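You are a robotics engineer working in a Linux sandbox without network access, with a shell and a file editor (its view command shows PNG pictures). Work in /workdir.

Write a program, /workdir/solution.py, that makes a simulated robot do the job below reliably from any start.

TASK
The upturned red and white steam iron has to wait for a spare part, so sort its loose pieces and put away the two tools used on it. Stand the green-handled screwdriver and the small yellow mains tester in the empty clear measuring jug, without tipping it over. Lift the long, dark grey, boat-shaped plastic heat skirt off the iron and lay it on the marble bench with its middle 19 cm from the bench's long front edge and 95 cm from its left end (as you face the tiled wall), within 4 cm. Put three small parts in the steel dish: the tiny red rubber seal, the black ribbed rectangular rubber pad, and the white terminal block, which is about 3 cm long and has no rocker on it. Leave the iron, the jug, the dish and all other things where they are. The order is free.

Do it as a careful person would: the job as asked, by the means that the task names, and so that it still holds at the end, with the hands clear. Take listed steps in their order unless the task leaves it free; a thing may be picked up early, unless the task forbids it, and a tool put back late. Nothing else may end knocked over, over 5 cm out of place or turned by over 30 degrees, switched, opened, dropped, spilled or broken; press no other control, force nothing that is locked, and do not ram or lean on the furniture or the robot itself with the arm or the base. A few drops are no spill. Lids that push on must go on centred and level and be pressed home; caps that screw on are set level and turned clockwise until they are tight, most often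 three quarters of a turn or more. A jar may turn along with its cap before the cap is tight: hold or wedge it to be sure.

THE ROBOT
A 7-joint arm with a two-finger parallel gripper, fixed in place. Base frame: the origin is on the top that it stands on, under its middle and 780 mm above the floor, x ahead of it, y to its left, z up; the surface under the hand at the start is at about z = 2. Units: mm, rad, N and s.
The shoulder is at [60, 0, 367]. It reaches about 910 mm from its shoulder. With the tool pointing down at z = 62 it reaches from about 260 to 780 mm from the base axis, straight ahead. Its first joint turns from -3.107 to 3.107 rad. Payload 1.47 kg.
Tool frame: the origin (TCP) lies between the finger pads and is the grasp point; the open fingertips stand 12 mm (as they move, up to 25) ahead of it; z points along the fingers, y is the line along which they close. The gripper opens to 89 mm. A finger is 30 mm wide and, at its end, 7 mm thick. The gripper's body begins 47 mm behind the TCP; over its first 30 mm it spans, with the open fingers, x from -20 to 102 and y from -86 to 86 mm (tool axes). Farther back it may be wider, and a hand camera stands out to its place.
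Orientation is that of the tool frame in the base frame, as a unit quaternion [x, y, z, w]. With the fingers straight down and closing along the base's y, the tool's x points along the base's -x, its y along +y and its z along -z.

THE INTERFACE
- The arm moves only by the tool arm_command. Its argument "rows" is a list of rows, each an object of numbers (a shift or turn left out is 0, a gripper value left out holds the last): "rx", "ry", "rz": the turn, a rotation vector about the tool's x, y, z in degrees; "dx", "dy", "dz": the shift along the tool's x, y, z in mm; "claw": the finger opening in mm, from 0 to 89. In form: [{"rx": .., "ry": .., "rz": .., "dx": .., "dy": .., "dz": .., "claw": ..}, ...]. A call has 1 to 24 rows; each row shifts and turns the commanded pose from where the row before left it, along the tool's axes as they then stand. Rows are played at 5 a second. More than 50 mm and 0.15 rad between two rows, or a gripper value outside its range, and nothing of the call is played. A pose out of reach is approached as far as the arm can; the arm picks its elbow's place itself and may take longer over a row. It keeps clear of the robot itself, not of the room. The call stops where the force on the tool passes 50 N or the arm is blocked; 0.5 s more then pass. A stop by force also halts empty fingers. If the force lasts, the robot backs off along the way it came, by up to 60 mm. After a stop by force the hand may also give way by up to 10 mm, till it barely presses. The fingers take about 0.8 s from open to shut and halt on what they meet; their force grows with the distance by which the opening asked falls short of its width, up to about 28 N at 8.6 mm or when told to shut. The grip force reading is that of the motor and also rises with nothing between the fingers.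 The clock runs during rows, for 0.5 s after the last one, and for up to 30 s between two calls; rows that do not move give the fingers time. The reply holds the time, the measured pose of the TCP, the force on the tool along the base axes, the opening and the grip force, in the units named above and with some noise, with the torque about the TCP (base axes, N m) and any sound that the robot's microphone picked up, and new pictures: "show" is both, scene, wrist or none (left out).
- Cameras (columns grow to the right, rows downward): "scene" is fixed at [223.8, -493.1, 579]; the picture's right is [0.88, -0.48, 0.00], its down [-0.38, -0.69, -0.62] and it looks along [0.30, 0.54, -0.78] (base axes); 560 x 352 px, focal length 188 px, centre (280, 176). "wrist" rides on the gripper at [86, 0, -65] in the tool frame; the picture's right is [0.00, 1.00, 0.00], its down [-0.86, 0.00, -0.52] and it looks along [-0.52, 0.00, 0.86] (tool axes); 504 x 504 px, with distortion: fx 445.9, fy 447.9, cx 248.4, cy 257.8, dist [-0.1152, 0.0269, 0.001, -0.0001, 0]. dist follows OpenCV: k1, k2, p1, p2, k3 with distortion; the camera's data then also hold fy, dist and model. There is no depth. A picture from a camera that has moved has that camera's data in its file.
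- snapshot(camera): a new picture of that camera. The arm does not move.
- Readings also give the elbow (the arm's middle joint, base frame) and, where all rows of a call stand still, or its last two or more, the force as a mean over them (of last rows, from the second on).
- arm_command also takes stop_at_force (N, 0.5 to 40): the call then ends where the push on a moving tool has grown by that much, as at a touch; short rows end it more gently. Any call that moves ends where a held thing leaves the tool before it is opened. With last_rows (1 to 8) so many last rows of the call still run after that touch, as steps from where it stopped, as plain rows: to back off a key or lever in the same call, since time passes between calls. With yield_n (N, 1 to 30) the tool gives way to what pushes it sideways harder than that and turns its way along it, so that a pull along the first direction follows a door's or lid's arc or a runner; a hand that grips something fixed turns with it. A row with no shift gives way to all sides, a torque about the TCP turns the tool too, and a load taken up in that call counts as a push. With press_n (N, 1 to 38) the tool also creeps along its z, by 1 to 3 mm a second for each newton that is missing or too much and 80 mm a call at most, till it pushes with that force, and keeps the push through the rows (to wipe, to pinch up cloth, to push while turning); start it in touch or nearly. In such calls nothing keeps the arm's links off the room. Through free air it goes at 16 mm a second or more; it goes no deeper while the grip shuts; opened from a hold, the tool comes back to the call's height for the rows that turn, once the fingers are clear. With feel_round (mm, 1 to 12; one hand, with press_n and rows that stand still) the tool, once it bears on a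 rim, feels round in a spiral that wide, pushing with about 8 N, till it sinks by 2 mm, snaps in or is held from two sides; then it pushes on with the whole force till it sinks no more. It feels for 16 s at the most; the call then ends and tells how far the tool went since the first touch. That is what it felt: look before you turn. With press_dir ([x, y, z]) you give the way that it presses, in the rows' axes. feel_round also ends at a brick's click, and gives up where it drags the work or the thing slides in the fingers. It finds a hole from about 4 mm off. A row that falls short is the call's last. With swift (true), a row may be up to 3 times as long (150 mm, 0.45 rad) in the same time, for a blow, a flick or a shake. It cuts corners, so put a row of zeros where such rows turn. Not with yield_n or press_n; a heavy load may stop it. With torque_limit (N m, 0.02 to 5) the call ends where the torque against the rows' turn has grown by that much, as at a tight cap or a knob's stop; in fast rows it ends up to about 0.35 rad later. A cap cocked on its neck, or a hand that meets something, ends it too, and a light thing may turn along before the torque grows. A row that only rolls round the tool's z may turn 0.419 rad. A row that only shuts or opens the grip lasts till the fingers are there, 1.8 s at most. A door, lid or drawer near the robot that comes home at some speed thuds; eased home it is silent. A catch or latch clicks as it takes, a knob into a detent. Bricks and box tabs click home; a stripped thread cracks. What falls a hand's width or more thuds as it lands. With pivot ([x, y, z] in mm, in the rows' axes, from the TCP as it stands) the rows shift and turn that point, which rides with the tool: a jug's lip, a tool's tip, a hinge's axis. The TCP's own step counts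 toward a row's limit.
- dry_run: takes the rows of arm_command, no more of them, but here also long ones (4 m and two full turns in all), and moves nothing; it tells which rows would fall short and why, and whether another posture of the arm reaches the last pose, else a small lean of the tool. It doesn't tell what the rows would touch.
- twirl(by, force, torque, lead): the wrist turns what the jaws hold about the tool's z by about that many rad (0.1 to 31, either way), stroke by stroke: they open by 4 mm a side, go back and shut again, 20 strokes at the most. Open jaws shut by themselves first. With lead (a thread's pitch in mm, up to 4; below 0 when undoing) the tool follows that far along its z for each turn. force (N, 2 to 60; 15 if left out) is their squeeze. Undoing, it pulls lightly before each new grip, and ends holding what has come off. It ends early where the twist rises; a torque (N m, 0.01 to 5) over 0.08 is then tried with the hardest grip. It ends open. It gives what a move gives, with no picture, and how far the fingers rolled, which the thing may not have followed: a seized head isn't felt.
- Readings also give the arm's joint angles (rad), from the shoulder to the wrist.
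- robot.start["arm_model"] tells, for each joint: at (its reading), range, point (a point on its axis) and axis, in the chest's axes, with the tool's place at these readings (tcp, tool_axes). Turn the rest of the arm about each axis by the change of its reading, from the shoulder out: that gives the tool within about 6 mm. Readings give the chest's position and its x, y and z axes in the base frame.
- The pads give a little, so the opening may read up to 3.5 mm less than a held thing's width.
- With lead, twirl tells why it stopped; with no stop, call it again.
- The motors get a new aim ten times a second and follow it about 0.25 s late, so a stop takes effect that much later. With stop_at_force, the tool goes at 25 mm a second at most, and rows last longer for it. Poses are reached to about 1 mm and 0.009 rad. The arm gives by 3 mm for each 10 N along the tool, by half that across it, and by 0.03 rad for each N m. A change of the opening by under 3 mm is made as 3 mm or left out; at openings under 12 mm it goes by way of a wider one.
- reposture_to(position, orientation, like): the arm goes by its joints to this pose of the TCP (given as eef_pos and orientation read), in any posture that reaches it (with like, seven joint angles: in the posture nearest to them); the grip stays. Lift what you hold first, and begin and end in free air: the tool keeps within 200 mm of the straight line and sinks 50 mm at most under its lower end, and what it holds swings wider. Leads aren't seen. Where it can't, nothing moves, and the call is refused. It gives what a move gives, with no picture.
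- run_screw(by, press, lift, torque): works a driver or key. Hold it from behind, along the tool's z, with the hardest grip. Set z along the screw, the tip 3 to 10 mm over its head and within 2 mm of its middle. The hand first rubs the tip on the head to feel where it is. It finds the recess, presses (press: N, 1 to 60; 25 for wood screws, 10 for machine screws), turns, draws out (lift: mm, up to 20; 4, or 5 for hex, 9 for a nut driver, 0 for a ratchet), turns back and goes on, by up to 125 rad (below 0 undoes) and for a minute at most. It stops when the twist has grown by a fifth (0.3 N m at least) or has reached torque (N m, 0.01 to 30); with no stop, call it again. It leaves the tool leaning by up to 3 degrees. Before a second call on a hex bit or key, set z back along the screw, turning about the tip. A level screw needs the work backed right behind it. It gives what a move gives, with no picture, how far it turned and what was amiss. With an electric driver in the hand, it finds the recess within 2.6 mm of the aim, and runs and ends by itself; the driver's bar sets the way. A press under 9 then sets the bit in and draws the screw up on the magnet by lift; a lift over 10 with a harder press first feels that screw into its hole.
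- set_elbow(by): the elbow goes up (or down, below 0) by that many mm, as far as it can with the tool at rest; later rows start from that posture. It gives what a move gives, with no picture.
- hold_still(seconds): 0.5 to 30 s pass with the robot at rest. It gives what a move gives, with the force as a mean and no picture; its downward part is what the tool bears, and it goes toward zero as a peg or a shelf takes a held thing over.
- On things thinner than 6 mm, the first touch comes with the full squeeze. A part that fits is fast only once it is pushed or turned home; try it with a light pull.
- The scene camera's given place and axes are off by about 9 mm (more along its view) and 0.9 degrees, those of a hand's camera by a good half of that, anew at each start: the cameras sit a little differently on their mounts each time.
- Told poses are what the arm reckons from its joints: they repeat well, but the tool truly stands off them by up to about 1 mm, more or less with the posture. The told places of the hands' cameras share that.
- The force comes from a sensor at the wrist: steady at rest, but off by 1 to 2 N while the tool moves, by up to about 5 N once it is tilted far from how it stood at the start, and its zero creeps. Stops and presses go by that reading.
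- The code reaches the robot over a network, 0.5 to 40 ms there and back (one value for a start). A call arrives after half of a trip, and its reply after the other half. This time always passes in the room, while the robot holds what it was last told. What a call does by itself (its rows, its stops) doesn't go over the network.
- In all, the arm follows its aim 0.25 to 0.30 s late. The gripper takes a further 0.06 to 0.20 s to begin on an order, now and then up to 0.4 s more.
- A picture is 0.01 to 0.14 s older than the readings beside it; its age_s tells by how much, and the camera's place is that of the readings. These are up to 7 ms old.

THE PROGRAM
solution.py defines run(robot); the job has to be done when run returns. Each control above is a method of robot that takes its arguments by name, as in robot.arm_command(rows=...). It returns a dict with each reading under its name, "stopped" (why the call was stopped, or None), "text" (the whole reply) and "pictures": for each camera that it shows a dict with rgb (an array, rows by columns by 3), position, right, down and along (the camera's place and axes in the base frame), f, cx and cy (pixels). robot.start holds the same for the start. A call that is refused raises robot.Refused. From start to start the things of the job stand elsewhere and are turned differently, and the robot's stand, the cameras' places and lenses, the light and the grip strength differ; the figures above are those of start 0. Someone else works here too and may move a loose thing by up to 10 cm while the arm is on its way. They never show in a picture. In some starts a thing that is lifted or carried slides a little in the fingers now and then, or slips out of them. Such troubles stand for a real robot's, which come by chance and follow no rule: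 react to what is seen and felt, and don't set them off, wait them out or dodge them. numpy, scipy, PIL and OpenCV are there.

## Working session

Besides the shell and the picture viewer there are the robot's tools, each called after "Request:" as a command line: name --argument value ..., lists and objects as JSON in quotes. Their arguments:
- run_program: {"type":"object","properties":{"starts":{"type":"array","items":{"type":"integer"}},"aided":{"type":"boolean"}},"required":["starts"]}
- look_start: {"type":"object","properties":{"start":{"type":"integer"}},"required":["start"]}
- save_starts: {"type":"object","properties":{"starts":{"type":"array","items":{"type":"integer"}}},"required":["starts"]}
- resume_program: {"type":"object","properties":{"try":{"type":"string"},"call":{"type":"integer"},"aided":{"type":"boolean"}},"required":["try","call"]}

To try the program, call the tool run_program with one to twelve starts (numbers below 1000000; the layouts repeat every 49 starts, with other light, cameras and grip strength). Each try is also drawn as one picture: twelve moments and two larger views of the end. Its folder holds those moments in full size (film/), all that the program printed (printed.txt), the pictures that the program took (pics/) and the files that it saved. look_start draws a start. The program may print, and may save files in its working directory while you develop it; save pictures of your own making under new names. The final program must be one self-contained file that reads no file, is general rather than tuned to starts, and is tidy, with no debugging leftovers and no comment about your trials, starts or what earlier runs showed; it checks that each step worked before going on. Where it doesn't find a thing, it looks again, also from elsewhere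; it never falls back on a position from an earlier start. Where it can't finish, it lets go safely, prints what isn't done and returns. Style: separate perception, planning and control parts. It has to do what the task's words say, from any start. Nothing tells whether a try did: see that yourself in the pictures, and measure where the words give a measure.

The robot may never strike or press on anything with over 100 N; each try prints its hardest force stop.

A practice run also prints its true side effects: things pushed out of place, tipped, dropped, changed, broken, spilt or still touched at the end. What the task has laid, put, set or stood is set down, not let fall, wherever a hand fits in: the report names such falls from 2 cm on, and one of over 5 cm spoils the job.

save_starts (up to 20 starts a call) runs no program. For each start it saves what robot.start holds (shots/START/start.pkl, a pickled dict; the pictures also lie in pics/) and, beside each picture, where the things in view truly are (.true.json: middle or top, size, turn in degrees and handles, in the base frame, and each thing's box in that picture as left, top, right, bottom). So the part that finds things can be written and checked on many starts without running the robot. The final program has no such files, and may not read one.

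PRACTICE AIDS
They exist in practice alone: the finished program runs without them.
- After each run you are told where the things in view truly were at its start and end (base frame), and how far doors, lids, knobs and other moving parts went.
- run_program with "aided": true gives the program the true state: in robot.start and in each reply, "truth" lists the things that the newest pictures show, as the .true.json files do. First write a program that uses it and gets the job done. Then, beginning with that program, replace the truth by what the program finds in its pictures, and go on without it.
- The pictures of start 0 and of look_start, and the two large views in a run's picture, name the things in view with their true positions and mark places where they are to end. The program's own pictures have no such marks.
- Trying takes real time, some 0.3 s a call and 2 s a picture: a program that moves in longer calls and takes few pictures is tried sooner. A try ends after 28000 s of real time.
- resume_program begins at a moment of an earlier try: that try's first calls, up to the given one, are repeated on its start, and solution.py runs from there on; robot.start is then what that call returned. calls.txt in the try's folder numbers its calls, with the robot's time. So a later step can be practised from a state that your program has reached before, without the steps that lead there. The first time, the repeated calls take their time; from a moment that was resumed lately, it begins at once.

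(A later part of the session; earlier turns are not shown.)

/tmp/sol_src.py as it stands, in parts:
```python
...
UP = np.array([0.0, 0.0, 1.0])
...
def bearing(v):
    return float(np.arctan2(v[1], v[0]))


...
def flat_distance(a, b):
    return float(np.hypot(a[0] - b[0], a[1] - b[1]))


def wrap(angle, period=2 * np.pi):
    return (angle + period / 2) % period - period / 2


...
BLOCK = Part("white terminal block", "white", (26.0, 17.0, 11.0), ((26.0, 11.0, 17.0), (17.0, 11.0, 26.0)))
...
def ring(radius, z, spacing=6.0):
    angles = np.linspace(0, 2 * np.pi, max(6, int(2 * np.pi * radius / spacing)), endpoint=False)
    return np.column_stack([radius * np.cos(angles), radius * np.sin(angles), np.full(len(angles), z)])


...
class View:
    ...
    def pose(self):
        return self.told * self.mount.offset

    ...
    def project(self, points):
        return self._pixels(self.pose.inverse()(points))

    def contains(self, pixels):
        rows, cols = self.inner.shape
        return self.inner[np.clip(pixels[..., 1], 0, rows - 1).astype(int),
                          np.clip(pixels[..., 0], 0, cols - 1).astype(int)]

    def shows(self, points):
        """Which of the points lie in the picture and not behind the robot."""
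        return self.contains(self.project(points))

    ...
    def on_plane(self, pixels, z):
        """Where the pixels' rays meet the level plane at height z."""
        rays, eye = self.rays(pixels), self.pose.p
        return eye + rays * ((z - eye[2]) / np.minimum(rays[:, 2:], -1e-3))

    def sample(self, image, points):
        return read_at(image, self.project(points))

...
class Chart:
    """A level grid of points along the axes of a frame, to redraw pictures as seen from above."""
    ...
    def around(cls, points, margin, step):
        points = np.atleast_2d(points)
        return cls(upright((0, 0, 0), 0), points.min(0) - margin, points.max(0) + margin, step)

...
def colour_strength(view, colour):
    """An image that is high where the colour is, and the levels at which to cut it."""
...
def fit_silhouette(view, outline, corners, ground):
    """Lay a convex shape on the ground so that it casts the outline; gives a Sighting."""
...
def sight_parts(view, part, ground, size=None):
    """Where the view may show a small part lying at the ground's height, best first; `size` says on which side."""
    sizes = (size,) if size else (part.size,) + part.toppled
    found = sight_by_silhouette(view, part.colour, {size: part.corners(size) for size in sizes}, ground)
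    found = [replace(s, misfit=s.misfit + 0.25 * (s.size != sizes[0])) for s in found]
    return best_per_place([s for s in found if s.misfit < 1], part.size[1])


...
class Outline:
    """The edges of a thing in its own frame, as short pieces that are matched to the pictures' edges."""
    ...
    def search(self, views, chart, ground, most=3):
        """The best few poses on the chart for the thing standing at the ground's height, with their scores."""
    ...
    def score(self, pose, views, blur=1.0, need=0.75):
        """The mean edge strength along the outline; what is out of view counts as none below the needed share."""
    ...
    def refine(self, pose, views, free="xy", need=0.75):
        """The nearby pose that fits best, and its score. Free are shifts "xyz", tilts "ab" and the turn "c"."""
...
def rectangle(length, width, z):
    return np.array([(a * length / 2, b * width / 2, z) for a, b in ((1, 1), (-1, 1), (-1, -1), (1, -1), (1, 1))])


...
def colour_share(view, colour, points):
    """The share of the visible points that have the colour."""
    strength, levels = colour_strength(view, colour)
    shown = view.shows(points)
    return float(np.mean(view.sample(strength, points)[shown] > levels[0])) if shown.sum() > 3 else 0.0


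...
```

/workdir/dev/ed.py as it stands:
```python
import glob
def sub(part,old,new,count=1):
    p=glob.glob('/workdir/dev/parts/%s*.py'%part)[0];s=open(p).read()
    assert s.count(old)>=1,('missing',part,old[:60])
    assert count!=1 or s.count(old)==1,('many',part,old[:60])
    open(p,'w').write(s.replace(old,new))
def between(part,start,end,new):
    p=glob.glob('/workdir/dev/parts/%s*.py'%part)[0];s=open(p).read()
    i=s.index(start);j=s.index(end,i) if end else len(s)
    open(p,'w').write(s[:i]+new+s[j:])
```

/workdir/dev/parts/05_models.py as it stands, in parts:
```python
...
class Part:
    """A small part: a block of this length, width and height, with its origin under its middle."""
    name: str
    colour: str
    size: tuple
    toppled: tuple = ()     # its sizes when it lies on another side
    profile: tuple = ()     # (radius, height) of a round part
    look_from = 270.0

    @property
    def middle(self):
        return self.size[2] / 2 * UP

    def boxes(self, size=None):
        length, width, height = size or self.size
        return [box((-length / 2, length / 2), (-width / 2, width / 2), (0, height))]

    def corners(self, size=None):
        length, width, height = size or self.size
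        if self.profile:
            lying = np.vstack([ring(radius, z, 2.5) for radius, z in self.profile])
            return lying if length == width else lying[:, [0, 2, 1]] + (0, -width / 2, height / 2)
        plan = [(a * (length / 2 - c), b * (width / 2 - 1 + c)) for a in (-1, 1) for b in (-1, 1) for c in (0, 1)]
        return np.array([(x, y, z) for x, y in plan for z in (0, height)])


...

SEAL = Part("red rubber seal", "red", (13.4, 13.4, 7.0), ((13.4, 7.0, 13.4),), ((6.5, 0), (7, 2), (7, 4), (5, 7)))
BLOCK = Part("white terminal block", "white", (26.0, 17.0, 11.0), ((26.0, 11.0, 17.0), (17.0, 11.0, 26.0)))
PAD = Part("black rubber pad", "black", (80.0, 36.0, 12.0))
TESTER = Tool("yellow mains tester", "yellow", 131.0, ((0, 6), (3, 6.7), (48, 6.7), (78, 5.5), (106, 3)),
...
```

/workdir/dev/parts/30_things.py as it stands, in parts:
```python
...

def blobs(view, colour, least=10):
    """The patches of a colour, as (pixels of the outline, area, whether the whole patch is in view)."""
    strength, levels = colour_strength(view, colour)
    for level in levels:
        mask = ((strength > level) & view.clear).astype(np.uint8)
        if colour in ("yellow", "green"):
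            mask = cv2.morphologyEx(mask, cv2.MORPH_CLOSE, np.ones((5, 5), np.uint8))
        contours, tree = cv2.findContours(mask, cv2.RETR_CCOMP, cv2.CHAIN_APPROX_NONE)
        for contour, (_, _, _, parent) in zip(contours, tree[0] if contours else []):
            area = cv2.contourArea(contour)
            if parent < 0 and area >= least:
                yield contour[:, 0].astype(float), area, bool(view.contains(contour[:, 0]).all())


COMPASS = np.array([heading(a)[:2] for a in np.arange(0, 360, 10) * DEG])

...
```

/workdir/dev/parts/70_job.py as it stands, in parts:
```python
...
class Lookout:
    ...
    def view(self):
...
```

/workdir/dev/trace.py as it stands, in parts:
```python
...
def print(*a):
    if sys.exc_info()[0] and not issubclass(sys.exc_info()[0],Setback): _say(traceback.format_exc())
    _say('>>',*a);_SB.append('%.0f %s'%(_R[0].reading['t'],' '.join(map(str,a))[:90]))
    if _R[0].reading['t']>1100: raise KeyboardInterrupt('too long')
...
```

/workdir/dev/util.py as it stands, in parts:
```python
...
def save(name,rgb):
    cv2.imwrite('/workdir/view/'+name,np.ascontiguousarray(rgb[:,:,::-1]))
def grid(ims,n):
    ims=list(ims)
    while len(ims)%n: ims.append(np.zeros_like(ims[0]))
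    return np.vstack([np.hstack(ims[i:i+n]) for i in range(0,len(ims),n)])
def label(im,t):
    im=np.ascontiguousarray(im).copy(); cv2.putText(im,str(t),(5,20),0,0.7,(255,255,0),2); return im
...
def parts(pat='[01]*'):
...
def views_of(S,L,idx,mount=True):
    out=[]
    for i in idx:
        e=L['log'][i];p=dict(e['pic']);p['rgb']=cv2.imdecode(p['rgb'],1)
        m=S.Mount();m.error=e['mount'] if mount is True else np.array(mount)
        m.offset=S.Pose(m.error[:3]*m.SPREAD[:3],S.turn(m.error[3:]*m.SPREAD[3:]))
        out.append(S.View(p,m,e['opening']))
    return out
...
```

Request:
run_program --starts '[401,404]' --aided true

```text
start 401: the program ran to its end; ended at 429 s after 310 calls; force stops 0; side effects: none; picture: runs/035_start401/film.png
truly, at the start (base frame, mm): green screwdriver middle [363.0, 90.0, 17.0], turned 45.0 degrees; measuring jug middle [579.0, -331.0, 75.0], turned -45.0 degrees; yellow mains tester middle [463.0, -209.0, 9.0], turned -45.0 degrees; iron heat skirt middle [648.0, 175.0, 161.0], turned 102.0 degrees; bench front strip top [323.0, -313.0, 0.0], turned -45.0 degrees; red steam seal middle [480.0, -109.0, 6.0], turned 75.0 degrees; steel parts dish middle [382.0, -56.0, 23.0], turned -45.0 degrees; black ribbed rubber pad middle [528.0, -420.0, 6.0], turned 138.0 degrees; terminal block middle [594.0, -79.0, 8.0], turned 120.0 degrees; iron soleplate middle [599.0, -15.0, 35.0], turned -168.0 degrees; iron heel cover middle [555.0, 70.0, 34.0], turned -67.0 degrees; steel terminal screw middle [679.0, -18.0, 43.0], turned to 0.0 degrees (shut 0.0, open 1080.0); brass terminal screw middle [671.0, 21.0, 43.0], turned to 360.0 degrees (shut 0.0, open 1080.0)
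truly, at the end (base frame, mm): green screwdriver middle [363.0, 90.0, 17.0], turned 45.0 degrees; measuring jug middle [579.0, -331.0, 75.0], turned -45.0 degrees; yellow mains tester middle [463.0, -209.0, 9.0], turned -45.0 degrees; bench front strip top [323.0, -313.0, 0.0], turned -45.0 degrees; steel parts dish middle [382.0, -56.0, 23.0], turned -45.0 degrees; black ribbed rubber pad middle [386.0, -58.0, 34.0], turned -64.0 degrees; terminal block middle [612.0, -556.0, 6.0], turned 159.0 degrees; black rag middle [778.0, -246.0, 19.0], its own corners [[652.0, -140.0, 5.0], [821.0, -416.0, 5.0], [905.0, -331.0, 5.0], [750.0, -72.0, 29.0]], 56% lying open
truly, parts that move: steel terminal screw turns from 0 (shut) to 1080 (open) degrees: 0 at the start, 0 to 0 on the way, 0 at the end; brass terminal screw turns from 0 (shut) to 1080 (open) degrees: 360 at the start, 360 to 360 on the way, 360 at the end; bit case lid turns from 0 (shut) to 165 (open) degrees: -0 at the start, -0 to -0 on the way, -0 at the end; large fibre router back antenna turns from 18 (shut) to 95 (open) degrees: 17.7 at the start, 17.7 to 17.7 on the way, 17.7 at the end; round modem antenna turns from 85 (shut) to 95 (open) degrees: 85.1 at the start, 85.1 to 85.1 on the way, 85.1 at the end; skirt's neutral contact slides from 0 (shut) to 2 (open) mm: -0 at the start, -0 to -0 on the way, -0 at the end; skirt's live contact slides from 0 (shut) to 2 (open) mm: -0 at the start, -0 to -0 on the way, -0 at the end; top right small parts cabinet drawer slides from 0 (shut) to 125 (open) mm: 0 at the start, 0 to 0 on the way, 0 at the end
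 cpu 56

start 404: the program ran to its end; ended at 446 s after 325 calls; force stops 0; side effects: none; picture: runs/035_start404/film.png
truly, at the start (base frame, mm): green screwdriver middle [443.0, 70.0, 17.0], turned 90.0 degrees; measuring jug middle [893.0, -75.0, 75.0], turned 0.0 degrees; yellow mains tester middle [725.0, -71.0, 9.0], turned 0.0 degrees; iron heat skirt middle [584.0, 332.0, 161.0], turned 147.0 degrees; bench front strip top [700.0, -243.0, 0.0], turned 0.0 degrees; red steam seal middle [705.0, 83.0, 6.0], turned -111.0 degrees; steel parts dish middle [560.0, -20.0, 23.0], turned 0.0 degrees; black ribbed rubber pad middle [568.0, -180.0, 6.0], turned 129.0 degrees; terminal block middle [595.0, 85.0, 8.0], turned -169.0 degrees; large fibre router back antenna middle [420.0, 424.0, 90.0], turned to 17.7 degrees (shut 18.0, open 95.0); round modem antenna middle [485.0, 554.0, 143.0], turned to 85.1 degrees (shut 85.0, open 95.0); top right small parts cabinet drawer middle [9.0, 514.0, 439.0], slid to 0.0 (shut 0.0, open 125.0); bottom right small parts cabinet drawer middle [9.0, 514.0, 353.0], slid to 0.0 (shut 0.0, open 125.0); skirt's neutral contact middle [649.0, 266.0, 153.0], slid to -0.0 (shut 0.0, open 2.0); large fibre router middle [254.0, 335.0, 51.0], turned 50.0 degrees; skirt's live contact middle [670.0, 300.0, 153.0], slid to -0.0 (shut 0.0, open 2.0)
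truly, at the end (base frame, mm): green screwdriver middle [443.0, 70.0, 17.0], turned 90.0 degrees; measuring jug middle [893.0, -75.0, 75.0], turned 0.0 degrees; yellow mains tester middle [725.0, -71.0, 9.0], turned 0.0 degrees; iron heat skirt middle [584.0, 332.0, 161.0], turned 147.0 degrees; bench front strip top [700.0, -243.0, 0.0], turned 0.0 degrees; red steam seal middle [705.0, 83.0, 6.0], turned -111.0 degrees; steel parts dish middle [560.0, -20.0, 23.0], turned 0.0 degrees; black ribbed rubber pad middle [566.0, -29.0, 34.0], turned -45.0 degrees; terminal block middle [626.0, 54.0, 8.0], turned -169.0 degrees; iron soleplate middle [679.0, 160.0, 35.0], turned -117.0 degrees; iron heel cover middle [590.0, 193.0, 34.0], turned 148.0 degrees; bit case lid middle [450.0, 229.0, 39.0], turned to -0.0 degrees (shut 0.0, open 165.0); screwdriver bit case middle [442.0, 226.0, 30.0], turned 27.0 degrees; steam iron housing middle [616.0, 351.0, 87.0], turned 156.0 degrees; braided iron cord middle [594.0, 347.0, 45.0]; long red screwdriver middle [789.0, 233.0, 36.0], turned 3.0 degrees
truly, parts that move: large fibre router back antenna turns from 18 (shut) to 95 (open) degrees: 17.7 at the start, 17.7 to 17.7 on the way, 17.7 at the end; round modem antenna turns from 85 (shut) to 95 (open) degrees: 85.1 at the start, 85.1 to 85.1 on the way, 85.1 at the end; top right small parts cabinet drawer slides from 0 (shut) to 125 (open) mm: 0 at the start, 0 to 0 on the way, 0 at the end; bottom right small parts cabinet drawer slides from 0 (shut) to 125 (open) mm: 0 at the start, 0 to 0 on the way, 0 at the end; skirt's neutral contact slides from 0 (shut) to 2 (open) mm: -0 at the start, -0 to -0 on the way, -0 at the end; skirt's live contact slides from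 0 (shut) to 2 (open) mm: -0 at the start, -0 to -0 on the way, -0 at the end; bit case lid turns from 0 (shut) to 165 (open) degrees: -0 at the start, -0 to -0 on the way, -0 at the end; pliers handle turns from 0 (shut) to 32 (open) degrees: 0 at the start, 0 to 0 on the way, 0 at the end
 cpu 64
```

```bash
cd /workdir/dev; for s in 401 404; do grep 'put\|cannot\|Error\|NoWay\|Setback' ../runs/035_start$s/trace.txt | cut -c1-150 | tail -14; done
```

```text
  104 put black rubber pad mat (80.0, 36.0, 12.0) true [ 675. -264.    8.] (80.0, 36.0, 12.0) yaw -125.0 68.50131554850499
  149 put black rubber pad marble (80.0, 36.0, 12.0) true [ 475. -494.    6.] (80.0, 36.0, 12.0) yaw -119.0 60.513619290408215
  193 put black rubber pad marble (80.0, 12.0, 36.0) true [ 464. -483.   18.] (80.0, 12.0, 36.0) yaw 89.0 -89.85935726627028
  237 put black rubber pad edge (80.0, 12.0, 36.0) true [ 388. -184.   20.] (80.0, 12.0, 36.0) yaw 113.0 -66.47120099430516
  285 put black rubber pad mat (80.0, 12.0, 36.0) true [ 547. -128.   20.] (80.0, 12.0, 36.0) yaw -109.0 71.43843573773862
  331 put black rubber pad dish (80.0, 12.0, 36.0) true [386. -58.  34.] (80.0, 12.0, 36.0) yaw -64.0 115.64346938029715
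  409 put white terminal block marble (26.0, 17.0, 11.0) true [ 480. -453.    6.] (26.0, 17.0, 11.0) yaw 70.0 69.91473892351358
    raise Setback(f"the {hold.thing.name} slipped from the fingers")
<run_path>.Setback: the white terminal block slipped from the fingers
   83 put black rubber pad mat (80.0, 36.0, 12.0) true [ 494. -179.    6.] (80.0, 36.0, 12.0) yaw 130.0 135.88432249407072
  125 put black rubber pad marble (80.0, 36.0, 12.0) true [ 533. -190.    6.] (80.0, 36.0, 12.0) yaw 122.0 121.91284787029173
  166 put black rubber pad marble (80.0, 12.0, 36.0) true [ 569. -281.   18.] (80.0, 12.0, 36.0) yaw -62.0 -62.367762944793135
  208 put black rubber pad edge (80.0, 12.0, 36.0) true [ 662. -107.   20.] (80.0, 12.0, 36.0) yaw -29.0 -28.876617016060408
  248 put black rubber pad mat (80.0, 12.0, 36.0) true [674. -66.  20.] (80.0, 12.0, 36.0) yaw -61.0 -61.323793774994385
  289 put black rubber pad dish (80.0, 12.0, 36.0) true [566. -29.  34.] (80.0, 12.0, 36.0) yaw -45.0 -44.71882886869877
  430 put white terminal block marble (26.0, 17.0, 11.0) true [626.  54.   8.] (26.0, 17.0, 11.0) yaw -169.0 -13.20453776604973
  430 cannot take white terminal block x
  430 cannot take white terminal block x
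  430 cannot take white terminal block y
  430 cannot take white terminal block x
    raise Setback(f"the {hold.thing.name} slipped from the fingers")
<run_path>.Setback: the white terminal block slipped from the fingers
```

```bash
cd /workdir/dev; sed -n '/put black rubber pad dish/,$p' ../runs/035_start404/trace.txt | cut -c1-150 | head -32
```

```text
  289 put black rubber pad dish (80.0, 12.0, 36.0) true [566. -29.  34.] (80.0, 12.0, 36.0) yaw -45.0 -44.71882886869877
  292 sight white #42 x1: (595 86 2) 9° m0.34 ERR (-0 1) 
  292   grasps 0 (0, 4.0, 0.3) 
  300   follow #43: (595 84 2) -172° m0.63 ERR (-0 -1) 
  305   down p(602 75 38) z(0 0 -100) x(63 -78 0) c9.9 q(8 35 0 110 -0 36 58) short 0.3 
  309   slid True 
  314 sight white #44 x1: (607 70 2) 9° m0.30 ERR (0 -1) 
  314   grasps 0 (0, 4.0, 0.3) 
  324   follow #45: (607 70 2) 12° m0.61 ERR (-0 -1) 
  330   down p(607 70 38) z(0 0 -100) x(96 -29 0) c9.1 q(7 35 0 109 -0 36 27) short -0.1 
  334   slid True 
  339 sight white #46 x1: (583 79 2) 9° m0.38 ERR (-0 -1) 
  339   grasps 0 (0, 4.0, 0.3) 
  348   follow #47: (582 79 2) 10° m0.43 ERR (-1 -1) 
  354   down p(582 79 38) z(0 0 -100) x(87 -48 0) c8.5 q(9 32 0 115 -0 33 39) short -0.4 
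  358   slid True 
  363 sight white #48 x1: (608 66 2) 8° m0.45 ERR (1 -1) 
  363   grasps 0 (0, 4.0, 0.3) 
  370   follow #49: (607 66 2) 8° m0.60 ERR (0 -1) 
  376   down p(607 66 38) z(0 0 -100) x(77 -64 0) c8.9 q(7 35 0 109 -0 36 47) short -0.2 
  380   slid True 
  384 sight white #50 x1: (626 53 2) 11° m0.36 ERR (0 -1) 
  384   grasps 0 (0, 0.5, 0.7) 
  384   grasps 3 (5, 0.5, 0.7) [5s]
  401   down p(626 53 26) z(0 0 -100) x(91 42 0) c4.5 q(5 37 0 104 -0 39 -20) short 27.0 
  411   down p(563 -267 53) z(0 -0 -100) x(100 1 0) c0.2 q(-28 36 0 104 -0 39 -28) short -0.6 
  430 put white terminal block marble (26.0, 17.0, 11.0) true [626.  54.   8.] (26.0, 17.0, 11.0) yaw -169.0 -13.20453776604973
  430 cannot take white terminal block x
  430 cannot take white terminal block x
  430 cannot take white terminal block y
  430 cannot take white terminal block x
  430   grasps 3 (0, 4.0, 0.3) [5s]
```

```bash
cd /workdir/dev; export OMP_NUM_THREADS=1 OPENBLAS_NUM_THREADS=1; rm -f ../view/*; cat > t33.py <<'E'
import sys; from util import *
def cases(S,runs,name):
  for run in runs:
    L=log(run);T={}
    for i,e in enumerate(L['log']):
        T.update(e['truth'])
        d=[c for c in e['ctx'] if c[0]=='data' and name.split()[-1] in c[1]]
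        if d and name in e['truth']:
            yield run,i,d[0][2],T[name],views_of(S,L,[i])[0],T
if __name__=='__main__':
  S=parts('[0123]*');ims=[]
  for run,i,zone,t,v,T in cases(S,['035_start401','035_start404'],'black ribbed rubber pad'):
    c=np.array(t['centre'],float)
    if np.linalg.norm(v.pose.p-c)>400 or not(zone in('mat','edge') and c[2]>7): continue
    px=v.project(c[None])[0].astype(int);w=95;x,y=np.clip(px,w,503-w)
    im=(255*(v.rgb[y-w:y+w,x-w:x+w]/255.)**0.6).astype(np.uint8)
    ims.append(label(im,'%s %d'%(run[-3:],i)))
  save('a.png',grid(ims,7))
E
python t33.py
```

```text
(no output)
```

View /workdir/view/a.png

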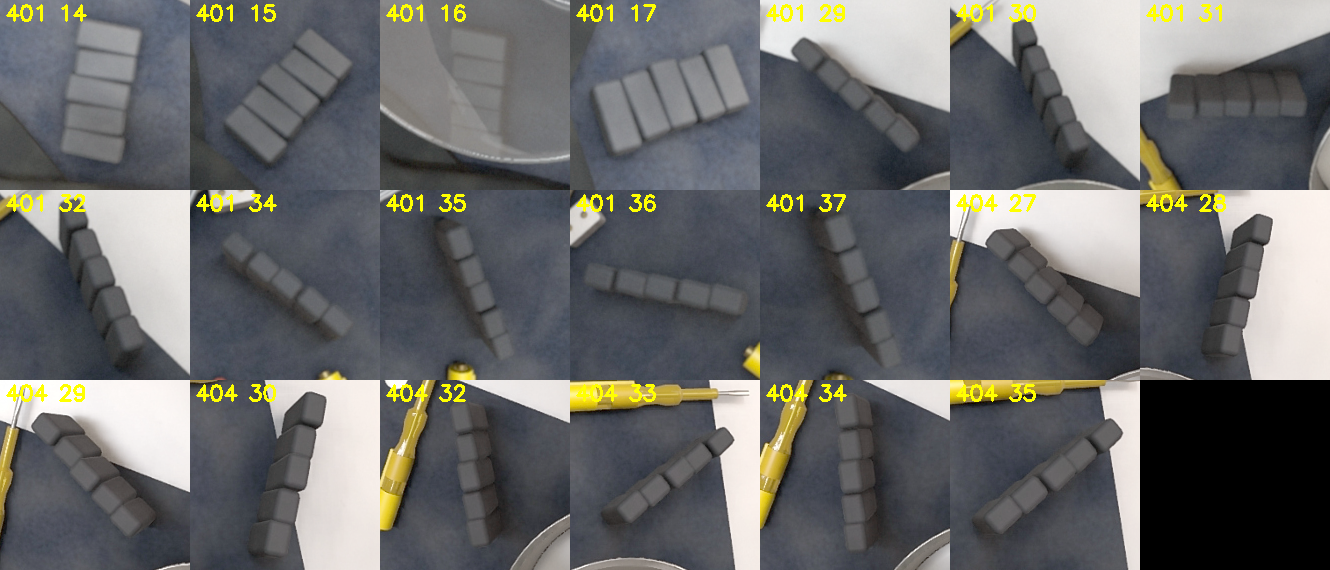

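```bash
cd /workdir/dev; export OMP_NUM_THREADS=1 OPENBLAS_NUM_THREADS=1; cat > t34.py <<'E'
from t33 import *
S=parts('[0123]*');ims=[]
def allc():
    yield from cases(S,['035_start401','035_start404'],'black ribbed rubber pad')
    L=log('033_start330')
    for i in (13,17,18,139,142,150,90,91):
        if 'black ribbed rubber pad' in L['log'][i]['truth']: yield '330',i,'edge',L['log'][i]['truth']['black ribbed rubber pad'],views_of(S,L,[i])[0],None
if __name__=='__main__':
  for run,i,zone,t,v,T in allc():
    c=np.array(t['centre'],float)
    if not(zone in('mat','edge') and c[2]>7): continue
    px=v.project(c[None])[0].astype(int);w=90;x,y=np.clip(px,w,503-w)
    sm=cv2.GaussianBlur(v.smooth,(0,0),1.0)
    hue=(sm[...,0]+4)/(sm[...,2]+4);m=np.median(hue[(v.light<74)&v.clear]) ; q=np.percentile(hue[(v.light<74)&v.clear],30)
    a=np.clip((hue-q)*600+60,0,255)*(v.light<125)
    im=cv2.applyColorMap(a[y-w:y+w,x-w:x+w].astype(np.uint8),cv2.COLORMAP_TURBO)[...,::-1]
    ims.append(label(im,'%s %d'%(run[-3:],i)))
  save('a.png',grid(ims,8))
E
python t34.py
```

```text
(no output)
```

View /workdir/view/a.png

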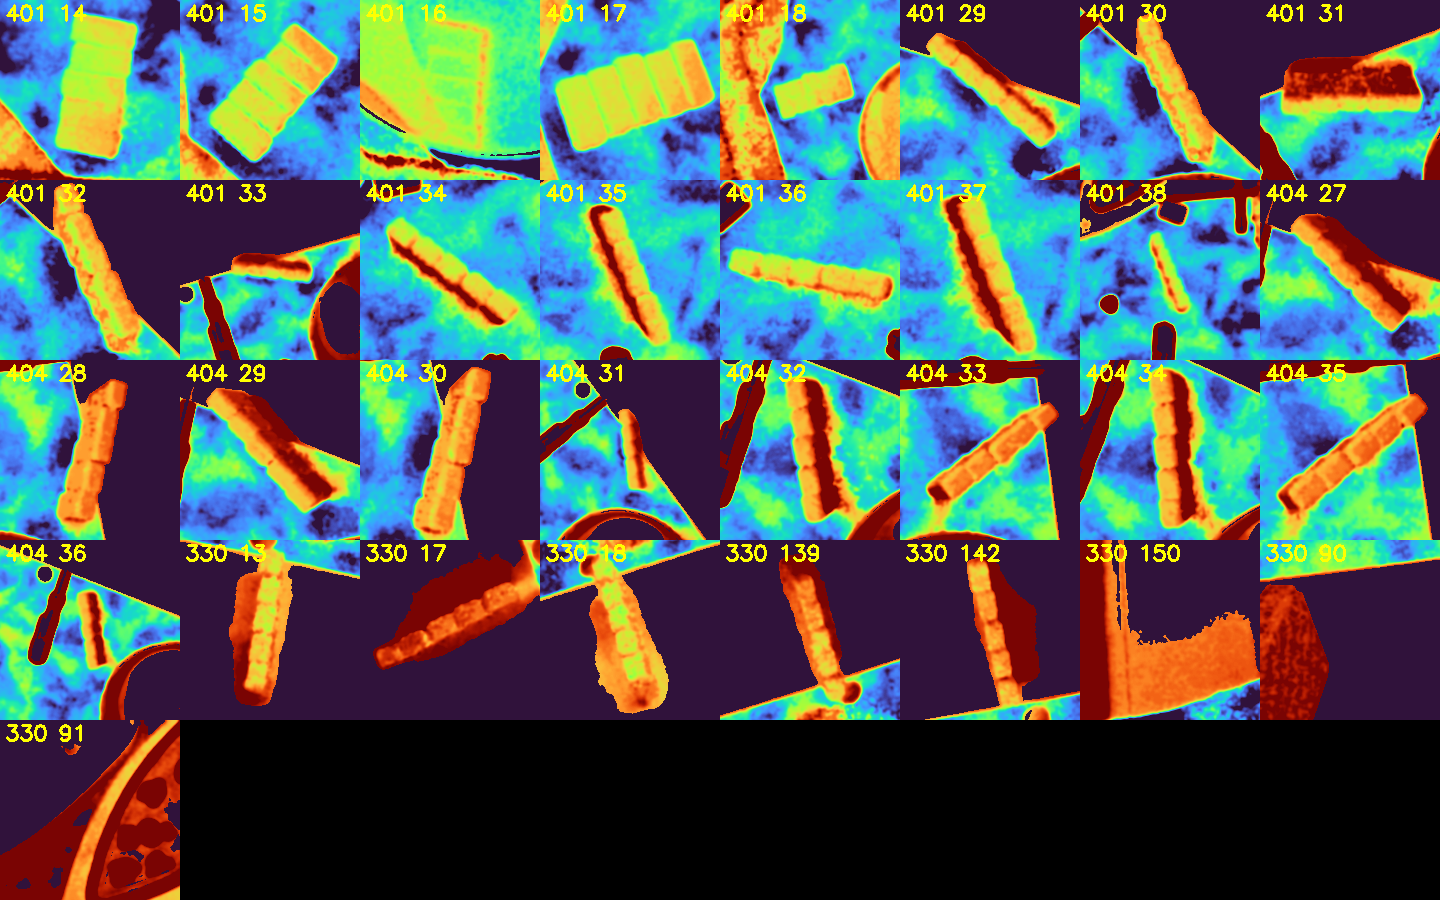

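```bash
cd /workdir/dev; export OMP_NUM_THREADS=1 OPENBLAS_NUM_THREADS=1; python - <<'E'
from ed import *
sub('05','''"black", (80.0, 36.0, 12.0))''','''"black", (80.0, 36.0, 12.0), ((80.0, 12.0, 36.0),))''')
between('30','def blobs(','COMPASS =','''def warmth_over_mat(view):
    """How much warmer in hue each pixel is than the bluest of the view's dark parts."""
    red, _, blue = np.moveaxis(cv2.GaussianBlur(view.smooth, (0, 0), 1.0), 2, 0)
    hue, dark = (red + 4) / (blue + 4), (view.light < 74) & view.clear
    return hue - (np.percentile(hue[dark], 30) if dark.any() else 0.0)


def blobs(view, colour, least=10):
    """The patches of a colour, as (pixels of the outline, area, whether the whole patch is in view)."""
    strength, levels = colour_strength(view, colour)
    masks = [((strength > level) & view.clear).astype(np.uint8) for level in levels]
    if colour in ("yellow", "green"):
        masks = [cv2.morphologyEx(mask, cv2.MORPH_CLOSE, np.ones((5, 5), np.uint8)) for mask in masks]
    if colour == "black":       # from the navy mat only its hue tells it apart
        warmth, brush = warmth_over_mat(view), cv2.getStructuringElement(cv2.MORPH_ELLIPSE, (7, 7))
        masks += [cv2.morphologyEx(mask * (warmth > level), cv2.MORPH_OPEN, brush)
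                  for mask in masks[1:] for level in (0.11, 0.15, 0.19)]
    for mask in masks:
        contours, tree = cv2.findContours(mask, cv2.RETR_CCOMP, cv2.CHAIN_APPROX_NONE)
        for contour, (_, _, _, parent) in zip(contours, tree[0] if contours else []):
            area = cv2.contourArea(contour)
            if parent < 0 and area >= least:
                yield contour[:, 0].astype(float), area, bool(view.contains(contour[:, 0]).all())


''')
E
cat > t35.py <<'E'
from t34 import *
for run,i,zone,t,v,T in allc():
    c=np.array(t['centre'],float);g=t['foot_top_z'][0]
    f=S.sight_parts(v,S.PAD,g)
    print(run[-3:],i,zone,'d%.0f'%np.linalg.norm(v.pose.p-c),'h',t['foot_top_z'][1]-g,' | '.join('e%.0f a%.0f m%.2f w%d'%(S.flat_distance(s.pose.p,c),S.wrap(S.bearing(s.pose.R[:,0])-t['yaw']*S.DEG,np.pi)/S.DEG,s.misfit,s.size[1]) for s in f))
E
python t35.py
```

```text
401 14 mat d264 h 12.0 
401 15 mat d261 h 12.0 e3 a1 m0.71 w36
401 16 mat d282 h 12.0 
401 17 mat d233 h 12.0 e3 a1 m0.62 w36
401 18 mat d467 h 12.0 e4 a1 m0.70 w36
401 19 marble d267 h 12.0 e4 a2 m0.59 w36
401 20 marble d262 h 12.0 e2 a2 m0.62 w36
401 21 marble d249 h 12.0 e4 a2 m0.49 w36
401 22 marble d231 h 12.0 e2 a2 m0.62 w36
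401 23 marble d472 h 12.0 e3 a2 m0.52 w36
401 24 marble d246 h 36.0 e2 a-0 m0.88 w12
401 25 marble d250 h 36.0 e1 a-0 m0.78 w12
401 26 marble d236 h 36.0 e3 a-0 m0.82 w12
401 27 marble d221 h 36.0 e1 a-1 m0.83 w12
401 28 marble d469 h 36.0 e2 a-0 m0.96 w12
401 29 edge d245 h 36.0 e4 a2 m0.87 w12
401 30 edge d250 h 36.0 e2 a1 m0.98 w12
401 31 edge d273 h 36.0 
401 32 edge d222 h 36.0 e1 a1 m0.90 w12
401 33 edge d460 h 36.0 
401 34 mat d248 h 36.0 
401 35 mat d250 h 36.0 
401 36 mat d237 h 36.0 e4 a-2 m0.98 w12
401 37 mat d222 h 36.0 
401 38 mat d453 h 36.0 e5 a1 m0.91 w12
401 39 dish d248 h 36.0 e2 a0 m0.78 w12
401 40 dish d250 h 36.0 
401 41 dish d274 h 36.0 
401 42 dish d217 h 36.0 
401 43 dish d457 h 36.0 
404 12 mat d316 h 12.0 
404 13 mat d377 h 12.0 
404 14 mat d288 h 12.0 
404 15 mat d338 h 12.0 
404 16 mat d477 h 12.0 e2 a2 m0.48 w36
404 17 marble d270 h 12.0 e2 a1 m0.46 w36
404 18 marble d265 h 12.0 e2 a1 m0.54 w36
404 19 marble d270 h 12.0 e2 a2 m0.59 w36
404 20 marble d235 h 12.0 e1 a1 m0.52 w36
404 21 marble d485 h 12.0 e3 a2 m0.48 w36
404 22 marble d255 h 36.0 e1 a0 m0.71 w12
404 23 marble d254 h 36.0 e1 a0 m0.70 w12
404 24 marble d259 h 36.0 e2 a1 m0.97 w12
404 25 marble d226 h 36.0 e1 a0 m0.66 w12
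404 26 marble d474 h 36.0 e3 a1 m0.87 w12
404 27 edge d258 h 36.0 
404 28 edge d254 h 36.0 
404 29 edge d252 h 36.0 
404 30 edge d221 h 36.0 e1 a2 m0.96 w12
404 31 edge d456 h 36.0 e5 a6 m0.99 w12 | e288 a77 m0.99 w12
404 32 mat d260 h 36.0 
404 33 mat d254 h 36.0 
404 34 mat d243 h 36.0 
404 35 mat d220 h 36.0 e2 a2 m0.72 w12
404 36 mat d473 h 36.0 
404 37 dish d257 h 36.0 e3 a2 m0.77 w12
404 38 dish d254 h 36.0 
404 39 dish d250 h 36.0 e5 a2 m0.99 w12
404 40 dish d222 h 36.0 
404 41 dish d457 h 36.0 
330 13 edge d262 h 36.0 e3 a-1 m0.62 w12
330 17 edge d244 h 36.0 e4 a1 m0.61 w12
330 18 edge d270 h 36.0 
330 139 edge d269 h 36.0 e4 a2 m0.99 w12
330 142 edge d253 h 36.0 e1 a-1 m0.58 w12
330 150 edge d361 h 36.0 
330 90 edge d306 h 36.0 
330 91 edge d367 h 36.0 
```

```bash
cd /workdir/dev; export OMP_NUM_THREADS=1 OPENBLAS_NUM_THREADS=1; cat > t36.py <<'E'
from t34 import *
import itertools
data=[]
for run,i,zone,t,v,T in allc():
    c=np.array(t['centre'],float);g=t['foot_top_z'][0]
    if not v.shows(c+S.ring(45,0)).all(): continue
    hs=[]
    for o,a,w in S.blobs(v,'black'):
        h=cv2.convexHull(o.astype(np.float32))[:,0];s=v.on_plane(h,g+6)
        if w and S.flat_distance(s.mean(0),c)<25 and 50<S.spatial.distance.pdist(s).max()<130 and a>.55*cv2.contourArea(h): hs.append(h)
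    data.append((v,hs,c,g,t['foot_top_z'][1]-g>20,zone,run[-3:]+' %d'%i))
print('no blob',[(d[5],d[6]) for d in data if not d[1]])
def shape(l,w,h,c,edge):
    P=[]
    for a,b,z in itertools.product((-1,1),(-1,1),(-1,1)):
        for k in range(3):
            p=np.array([l,w,h])/2-c;p[k]+=c;P.append(p*(a,b,z))
    P=np.array(P)
    if edge: P=P[:,[0,2,1]]
    return P-[0,0,P[:,2].min()]
for E in (0,1):
  for l,w,h,c in ((80,36,12,0.5),(80,36,12,2),(80,37,12,3),(80,38,13,3),(81,38,14,3),(81,38,14,4.5),(82,39,15,4.5)):
    r=[]
    for v,hs,cc,g,e,zone,n in data:
        if e==E and hs:
            b=min((S.fit_silhouette(v,hh,shape(l,w,h,c,E),g) for hh in hs),key=lambda s:s.misfit);r.append((b.misfit,S.flat_distance(b.pose.p,cc)))
    print(E,l,w,h,c,len(r),np.round(np.percentile(r,[25,50,75,90],axis=0).T,2).tolist())
E
python t36.py
```

```text
no blob [('mat', '401 16'), ('dish', '401 40'), ('dish', '404 38'), ('dish', '404 40')]
0 80 36 12 0.5 15 [[0.54, 0.6, 0.65, 0.75], [2.11, 2.99, 3.43, 3.93]]
0 80 36 12 2 15 [[0.35, 0.39, 0.44, 0.53], [1.84, 2.84, 3.31, 3.85]]
0 80 37 12 3 15 [[0.3, 0.35, 0.41, 0.49], [1.81, 2.74, 3.33, 3.81]]
0 80 38 13 3 15 [[0.38, 0.41, 0.49, 0.58], [2.04, 2.95, 3.32, 3.87]]
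0 81 38 14 3 15 [[0.44, 0.46, 0.55, 0.65], [2.11, 3.16, 3.43, 3.96]]
0 81 38 14 4.5 15 [[0.36, 0.37, 0.46, 0.52], [2.05, 3.01, 3.33, 3.86]]
0 82 39 15 4.5 15 [[0.43, 0.45, 0.56, 0.64], [2.12, 3.19, 3.46, 3.94]]
1 80 36 12 0.5 42 [[0.62, 0.76, 0.85, 1.04], [1.67, 3.09, 4.79, 6.68]]
1 80 36 12 2 42 [[0.41, 0.59, 0.82, 1.0], [1.69, 2.85, 4.59, 6.6]]
1 80 37 12 3 42 [[0.36, 0.5, 0.76, 1.05], [1.66, 2.91, 4.73, 6.98]]
1 80 38 13 3 42 [[0.39, 0.6, 0.78, 1.02], [1.62, 3.11, 4.86, 6.56]]
1 81 38 14 3 42 [[0.51, 0.65, 0.83, 0.95], [1.85, 3.16, 4.89, 6.51]]
1 81 38 14 4.5 42 [[0.43, 0.55, 0.75, 1.02], [1.85, 3.05, 4.62, 7.0]]
1 82 39 15 4.5 42 [[0.52, 0.62, 0.8, 1.03], [1.87, 3.19, 4.97, 6.52]]
```

```bash
cd /workdir/dev; export OMP_NUM_THREADS=1 OPENBLAS_NUM_THREADS=1; python - <<'E'
from ed import *
sub('05','''    profile: tuple = ()     # (radius, height) of a round part
''','''    chamfer: float = 1.0
    profile: tuple = ()     # (radius, height) of a round part
''')
sub('05','''        plan = [(a * (length / 2 - c), b * (width / 2 - 1 + c)) for a in (-1, 1) for b in (-1, 1) for c in (0, 1)]
        return np.array([(x, y, z) for x, y in plan for z in (0, height)])
''','''        cut = np.array([length, width, height]) / 2 - self.chamfer * (1 - np.eye(3))
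        return np.vstack([cut * signs for signs in itertools.product((-1, 1), repeat=3)]) + height / 2 * UP
''')
sub('05','''((13.4, 7.0, 13.4),), ((6.5, 0), (7, 2), (7, 4), (5, 7)))''','''((13.4, 7.0, 13.4),), profile=((6.5, 0), (7, 2), (7, 4), (5, 7)))''')
sub('05','''((80.0, 12.0, 36.0),))''','''((80.0, 12.0, 36.0),), chamfer=2.5)''')
E
cat > t37.py <<'E'
from t34 import *
O=S.Outline([S.rectangle(78,11,36)]+[[(x,-5,35),(x,5,35)] for x in (-24,-8,8,24)],range(0,180,5),2.5)
def marks(view,pose,size,hw):
    places=range(-32,33,8);window=np.linspace(-0.35,0.35,11)*8
    points=pose([[[(x+dx,y,size[2]) for y in np.linspace(-hw,hw,9)] for dx in window] for x in places])
    light=view.sample(view.light,points.reshape(-1,3)).reshape(points.shape[:3]).mean(2)
    plain,mk=np.median(light[::2],1),light[1::2].min(1)
    return '%.2f %.2f'%(plain.min()/plain.max(),np.sort(mk/np.minimum(plain[1:],plain[:-1]))[2])
for run,i,zone,t,v,T in allc():
    c=np.array(t['centre'],float);g=t['foot_top_z'][0]
    if t['foot_top_z'][1]-g<20 or np.linalg.norm(v.pose.p-c)>340 or not v.shows(c): continue
    hits=[O.refine(p,[v],'xyc') for _,p in O.search([v],S.Chart.around(c+[20,20,0],150,1.0),g)]
    f=S.sight_parts(v,S.PAD,g)
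    print(run[-3:],i,zone,'sil',' | '.join('e%.0f m%.2f %s'%(S.flat_distance(s.pose.p,c),s.misfit,marks(v,s.pose,s.size,2)) for s in f),' || ',' | '.join('e%.0f s%.2f %s'%(S.flat_distance(p.p,c),s,marks(v,p,(80,12,36),2)) for s,p in sorted(hits,key=lambda h:-h[0])[:2]))
E
python t37.py
```

```text
401 24 marble sil e2 m0.60 0.93 0.74  ||  e3 s0.69 0.93 0.74 | e125 s0.56 0.95 1.01
401 25 marble sil e2 m0.50 0.95 0.75  ||  e2 s0.58 0.94 0.75 | e91 s0.57 0.92 1.01
401 26 marble sil e2 m0.51 0.86 0.75  ||  e3 s0.62 0.86 0.75 | e120 s0.56 0.95 1.01
401 27 marble sil e2 m0.50 0.92 0.74  ||  e89 s0.59 0.87 1.01 | e80 s0.54 0.91 1.01
401 29 edge sil e4 m0.66 0.89 0.75  ||  e3 s0.72 0.91 0.74 | e68 s0.59 0.82 1.03
401 30 edge sil e2 m0.90 0.96 0.75  ||  e2 s0.69 0.95 0.73 | e67 s0.57 0.33 1.01
401 31 edge sil e4 m0.88 0.89 0.80  ||  e73 s0.57 0.81 1.04 | e115 s0.57 0.98 1.00
401 32 edge sil e2 m0.69 0.95 0.73  ||  e1 s0.71 0.95 0.72 | e119 s0.53 0.78 1.02
401 34 mat sil e5 m0.96 0.70 0.72  ||  e1 s0.62 0.85 0.75 | e19 s0.50 0.86 0.78
401 35 mat sil e3 m0.97 0.90 0.75  ||  e1 s0.56 0.91 0.76 | e80 s0.35 0.72 1.01
401 36 mat sil e3 m0.91 0.86 0.75  ||  e1 s0.75 0.84 0.76 | e18 s0.65 0.80 0.80
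401 37 mat sil   ||  e1 s0.58 0.92 0.73 | e80 s0.32 0.73 1.02
401 39 dish sil e2 m0.66 0.68 0.79  ||  e2 s0.61 0.68 0.78 | e104 s0.60 0.81 1.05
401 40 dish sil   ||  e98 s0.57 0.81 1.01 | e101 s0.53 0.97 1.00
401 41 dish sil   ||  e3 s0.77 0.90 0.79 | e18 s0.66 0.27 0.86
401 42 dish sil   ||  e3 s0.60 0.69 1.02 | e99 s0.59 0.81 1.03
404 22 marble sil e1 m0.43 0.93 0.73  ||  e155 s0.62 0.32 1.04 | e152 s0.61 0.82 1.01
404 23 marble sil e0 m0.46 0.95 0.76  ||  e1 s0.66 0.95 0.75 | e71 s0.53 0.97 1.00
404 24 marble sil e2 m0.63 0.95 0.61  ||  e3 s0.66 0.95 0.61 | e142 s0.57 0.99 1.00
404 25 marble sil e1 m0.45 0.96 0.74  ||  e0 s0.67 0.96 0.74 | e85 s0.58 0.96 1.00
404 27 edge sil   ||  e60 s0.68 0.83 1.02 | e48 s0.58 0.73 0.99
404 28 edge sil e1 m0.74 0.95 0.72  ||  e1 s0.70 0.96 0.72 | e60 s0.59 0.43 0.99
404 29 edge sil   ||  e84 s0.63 0.76 1.02 | e68 s0.62 0.77 1.02
404 30 edge sil e1 m0.66 0.97 0.69  ||  e0 s0.69 0.97 0.70 | e83 s0.64 0.79 1.02
404 32 mat sil e7 m0.97 0.30 0.91  ||  e3 s0.63 0.91 0.71 | e101 s0.62 0.77 1.01
404 33 mat sil   ||  e1 s0.67 0.96 0.72 | e46 s0.57 0.45 1.08
404 34 mat sil   ||  e87 s0.63 0.83 1.02 | e2 s0.62 0.94 0.70
404 35 mat sil e2 m0.60 0.95 0.70  ||  e1 s0.63 0.96 0.71 | e45 s0.56 0.97 1.00
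404 37 dish sil e3 m0.71 0.68 0.85  ||  e67 s0.66 0.81 1.03 | e105 s0.60 0.75 1.04
404 38 dish sil   ||  e96 s0.61 0.80 1.00 | e85 s0.58 0.74 1.06
404 39 dish sil e4 m0.89 0.81 0.77  ||  e73 s0.69 0.77 1.03 | e74 s0.67 0.22 1.00
404 40 dish sil   ||  e94 s0.63 0.78 1.04 | e85 s0.58 0.77 1.05
330 13 edge sil e3 m0.59 0.95 0.76  ||  e59 s0.62 0.89 1.01 | e14 s0.56 0.75 1.01
330 17 edge sil e4 m0.46 0.90 0.74  ||  e3 s0.83 0.90 0.73 | e64 s0.60 0.70 1.00
330 18 edge sil   ||  e50 s0.59 0.80 1.05 | e124 s0.57 0.97 1.01
330 139 edge sil   ||  e51 s0.61 0.92 1.02 | e50 s0.59 0.85 1.03
330 142 edge sil e2 m0.49 0.78 0.79  ||  e2 s1.01 0.77 0.78 | e59 s0.63 0.93 1.01
```

```bash
cd /workdir/dev; export OMP_NUM_THREADS=1 OPENBLAS_NUM_THREADS=1; cat > t38.py <<'E'
from t33 import *
import glob,os,time
S=parts('[0123]*')
SZ=(S.BLOCK.size,)+S.BLOCK.toppled
OL={s:S.Outline([S.rectangle(*s)],range(0,180,8),1.2) for s in SZ}
def sides(v,p,s):
    c=S.rectangle(*s);return min(S.Outline([np.array(x)],spacing=1.2).score(p,[v]) for x in zip(c,c[1:]))
def even(v,p,s):
    P=p([(x*s[0],y*s[1],s[2]) for x in np.linspace(-.35,.35,7) for y in np.linspace(-.3,.3,5)])
    l=v.sample(v.light,P);return np.percentile(l,10)/np.percentile(l,90),np.median(l),S.colour_share(v,'white',P)
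def detect(v,chart,g):
    out=[]
    for s,O in OL.items():
        for _,p in O.search([v],chart,g):
            sc,p=O.refine(p,[v],'xyc');out.append((sides(v,p,s),sc,s,p,even(v,p,s)))
    return sorted(out,key=lambda h:-h[0])
def show(h,c): return 'e%.0f side%.2f s%.2f h%d ev%.2f l%d'%(S.flat_distance(h[3].p,c),h[0],h[1],h[2][2],*h[4][:2])
if __name__=='__main__':
  for run,i,zone,t,v,T in cases(S,['035_start401'],'terminal block'):
    c=np.array(t['centre'],float);t0=time.time()
    print(i,zone,' | '.join(show(h,c) for h in detect(v,S.Chart.around(c,150,0.7),0)[:3]),'%.1fs'%(time.time()-t0))
  for run in ['033_start323','033_start309','033_start312','032_start335','032_start337']:
    L=log(run);T={};n=0
    for i,e in enumerate(L['log']):
        T.update(e['truth'])
        if e['held'] or 'steel parts dish' not in e['truth'] or 'terminal block' not in T or i>75: continue
        D=np.array(T['steel parts dish']['centre'],float);D[2]=16
        v=views_of(S,L,[i])[0]
        if np.linalg.norm(v.pose.p-D)>340 or not v.shows(S.ring(70,26)+D).all(): continue
        c=np.array(T['terminal block']['centre'],float)
        print(run[-3:],i,'IN' if S.flat_distance(c,D)<70 else '--',' | '.join(show(h,c) for h in [h for h in detect(v,S.Chart.around(D,84,0.8),16) if S.flat_distance(h[3].p,D)<68][:2]))
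E
python t38.py
```

```text
47 marble e4 side-0.03 s0.53 h11 ev0.88 l227 | e146 side-0.12 s0.54 h11 ev0.76 l39 | e103 side-0.13 s0.58 h11 ev0.94 l223 1.3s
48 marble e2 side0.28 s0.92 h11 ev0.84 l227 | e2 side0.05 s0.63 h17 ev0.66 l228 | e96 side-0.07 s0.60 h17 ev0.96 l246 1.3s
49 marble e162 side0.03 s0.65 h17 ev0.97 l82 | e102 side-0.14 s0.57 h11 ev0.95 l239 | e126 side-0.15 s0.53 h11 ev0.89 l41 1.3s
50 marble e1 side0.43 s1.02 h11 ev0.84 l199 | e3 side0.04 s0.63 h17 ev0.65 l199 | e2 side0.00 s0.66 h17 ev0.65 l199 1.3s
51 marble e126 side-0.12 s0.50 h11 ev0.98 l246 | e131 side-0.19 s0.53 h11 ev0.98 l246 | e132 side-0.19 s0.53 h11 ev0.99 l247 1.3s
323 8 -- 
323 14 -- e161 side-0.16 s0.64 h26 ev0.90 l70 | e159 side-0.18 s0.71 h17 ev0.67 l55
323 18 IN e2 side0.20 s0.77 h26 ev0.96 l171 | e81 side-0.11 s0.59 h17 ev0.89 l57
323 19 IN e1 side0.68 s0.93 h26 ev0.96 l183 | e78 side-0.18 s0.64 h26 ev0.85 l72
323 20 IN e2 side0.94 s1.23 h26 ev0.98 l213 | e4 side0.36 s0.81 h17 ev0.49 l211
323 21 IN e2 side-0.18 s0.90 h26 ev0.97 l196 | e57 side-0.23 s0.76 h11 ev0.88 l48
323 22 IN e2 side0.49 s0.95 h26 ev0.98 l214 | e66 side-0.20 s0.81 h11 ev0.57 l53
323 23 IN e80 side-0.24 s0.69 h11 ev0.81 l69 | e56 side-0.32 s0.73 h11 ev0.86 l51
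323 36 IN e55 side-0.27 s0.73 h11 ev0.86 l48 | e80 side-0.28 s0.71 h11 ev0.83 l63
323 43 IN e2 side0.18 s0.77 h26 ev0.97 l181 | e75 side-0.10 s0.55 h26 ev0.73 l60
323 44 IN e1 side0.85 s0.98 h26 ev0.95 l179 | e83 side-0.16 s0.67 h17 ev0.87 l72
323 45 IN e1 side0.91 s1.23 h26 ev0.97 l211 | e4 side0.37 s0.83 h17 ev0.50 l208
323 46 IN e1 side-0.20 s0.90 h26 ev0.97 l204 | e82 side-0.23 s0.70 h11 ev0.81 l57
323 47 IN e2 side0.55 s0.95 h26 ev0.98 l211 | e66 side-0.22 s0.80 h11 ev0.56 l52
323 48 IN e80 side-0.25 s0.70 h11 ev0.80 l67 | e56 side-0.27 s0.71 h11 ev0.88 l51
323 70 IN e1 side0.20 s0.79 h26 ev0.97 l184 | e75 side-0.11 s0.52 h26 ev0.72 l61
323 71 IN e1 side0.81 s0.95 h26 ev0.96 l182 | e79 side-0.14 s0.64 h26 ev0.89 l71
323 72 IN e2 side0.89 s1.24 h26 ev0.97 l201 | e4 side0.44 s0.84 h17 ev0.49 l200
323 73 IN e2 side-0.19 s0.89 h26 ev0.98 l187 | e82 side-0.26 s0.70 h11 ev0.85 l52
323 74 IN e2 side0.55 s0.96 h26 ev0.98 l219 | e14 side-0.04 s0.59 h11 ev0.42 l79
323 75 IN e80 side-0.26 s0.71 h11 ev0.80 l70 | e66 side-0.31 s0.72 h11 ev0.91 l52
309 8 -- e195 side-0.15 s0.51 h26 ev0.93 l75 | e228 side-0.25 s0.58 h26 ev0.72 l86
309 14 -- e213 side-0.15 s0.63 h26 ev0.83 l72 | e226 side-0.17 s0.68 h26 ev0.87 l70
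309 18 IN e2 side0.45 s1.10 h11 ev0.82 l202 | e1 side0.06 s0.79 h17 ev0.61 l201
309 22 IN e5 side0.11 s0.78 h17 ev0.71 l195 | e1 side-0.06 s0.57 h11 ev0.78 l189
309 42 IN e1 side-0.05 s0.51 h11 ev0.72 l212 | e64 side-0.15 s0.62 h26 ev0.83 l78
312 8 -- 
312 14 -- e140 side-0.17 s0.66 h26 ev0.89 l72 | e145 side-0.17 s0.65 h17 ev0.64 l62
312 18 IN e2 side1.05 s1.28 h11 ev0.81 l205 | e2 side-0.00 s0.88 h17 ev0.63 l204
312 23 IN e67 side-0.15 s0.66 h17 ev0.71 l81 | e40 side-0.16 s0.67 h26 ev0.86 l82
312 43 IN e40 side-0.16 s0.67 h26 ev0.85 l82 | e59 side-0.17 s0.63 h26 ev0.81 l61
335 8 -- e223 side-0.11 s0.51 h17 ev0.86 l67
335 14 -- e239 side-0.14 s0.67 h17 ev0.71 l64 | e233 side-0.18 s0.70 h17 ev0.84 l75
335 18 IN e72 side-0.15 s0.65 h26 ev0.80 l69 | e92 side-0.18 s0.66 h17 ev0.70 l58
335 22 IN e92 side-0.15 s0.68 h17 ev0.68 l61 | e70 side-0.18 s0.69 h17 ev0.85 l70
335 42 IN e58 side-0.17 s0.68 h26 ev0.85 l64 | e56 side-0.18 s0.70 h17 ev0.87 l44
337 8 -- 
337 16 -- e106 side-0.13 s0.62 h26 ev0.84 l48 | e92 side-0.15 s0.84 h11 ev0.82 l56
337 20 IN e1 side0.64 s0.96 h11 ev0.82 l191 | e3 side0.05 s0.77 h17 ev0.72 l194
337 24 IN e52 side-0.16 s0.71 h17 ev0.84 l62 | e51 side-0.16 s0.83 h11 ev0.82 l59
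337 44 IN e52 side-0.15 s0.71 h17 ev0.83 l63 | e51 side-0.16 s0.83 h11 ev0.82 l60
```

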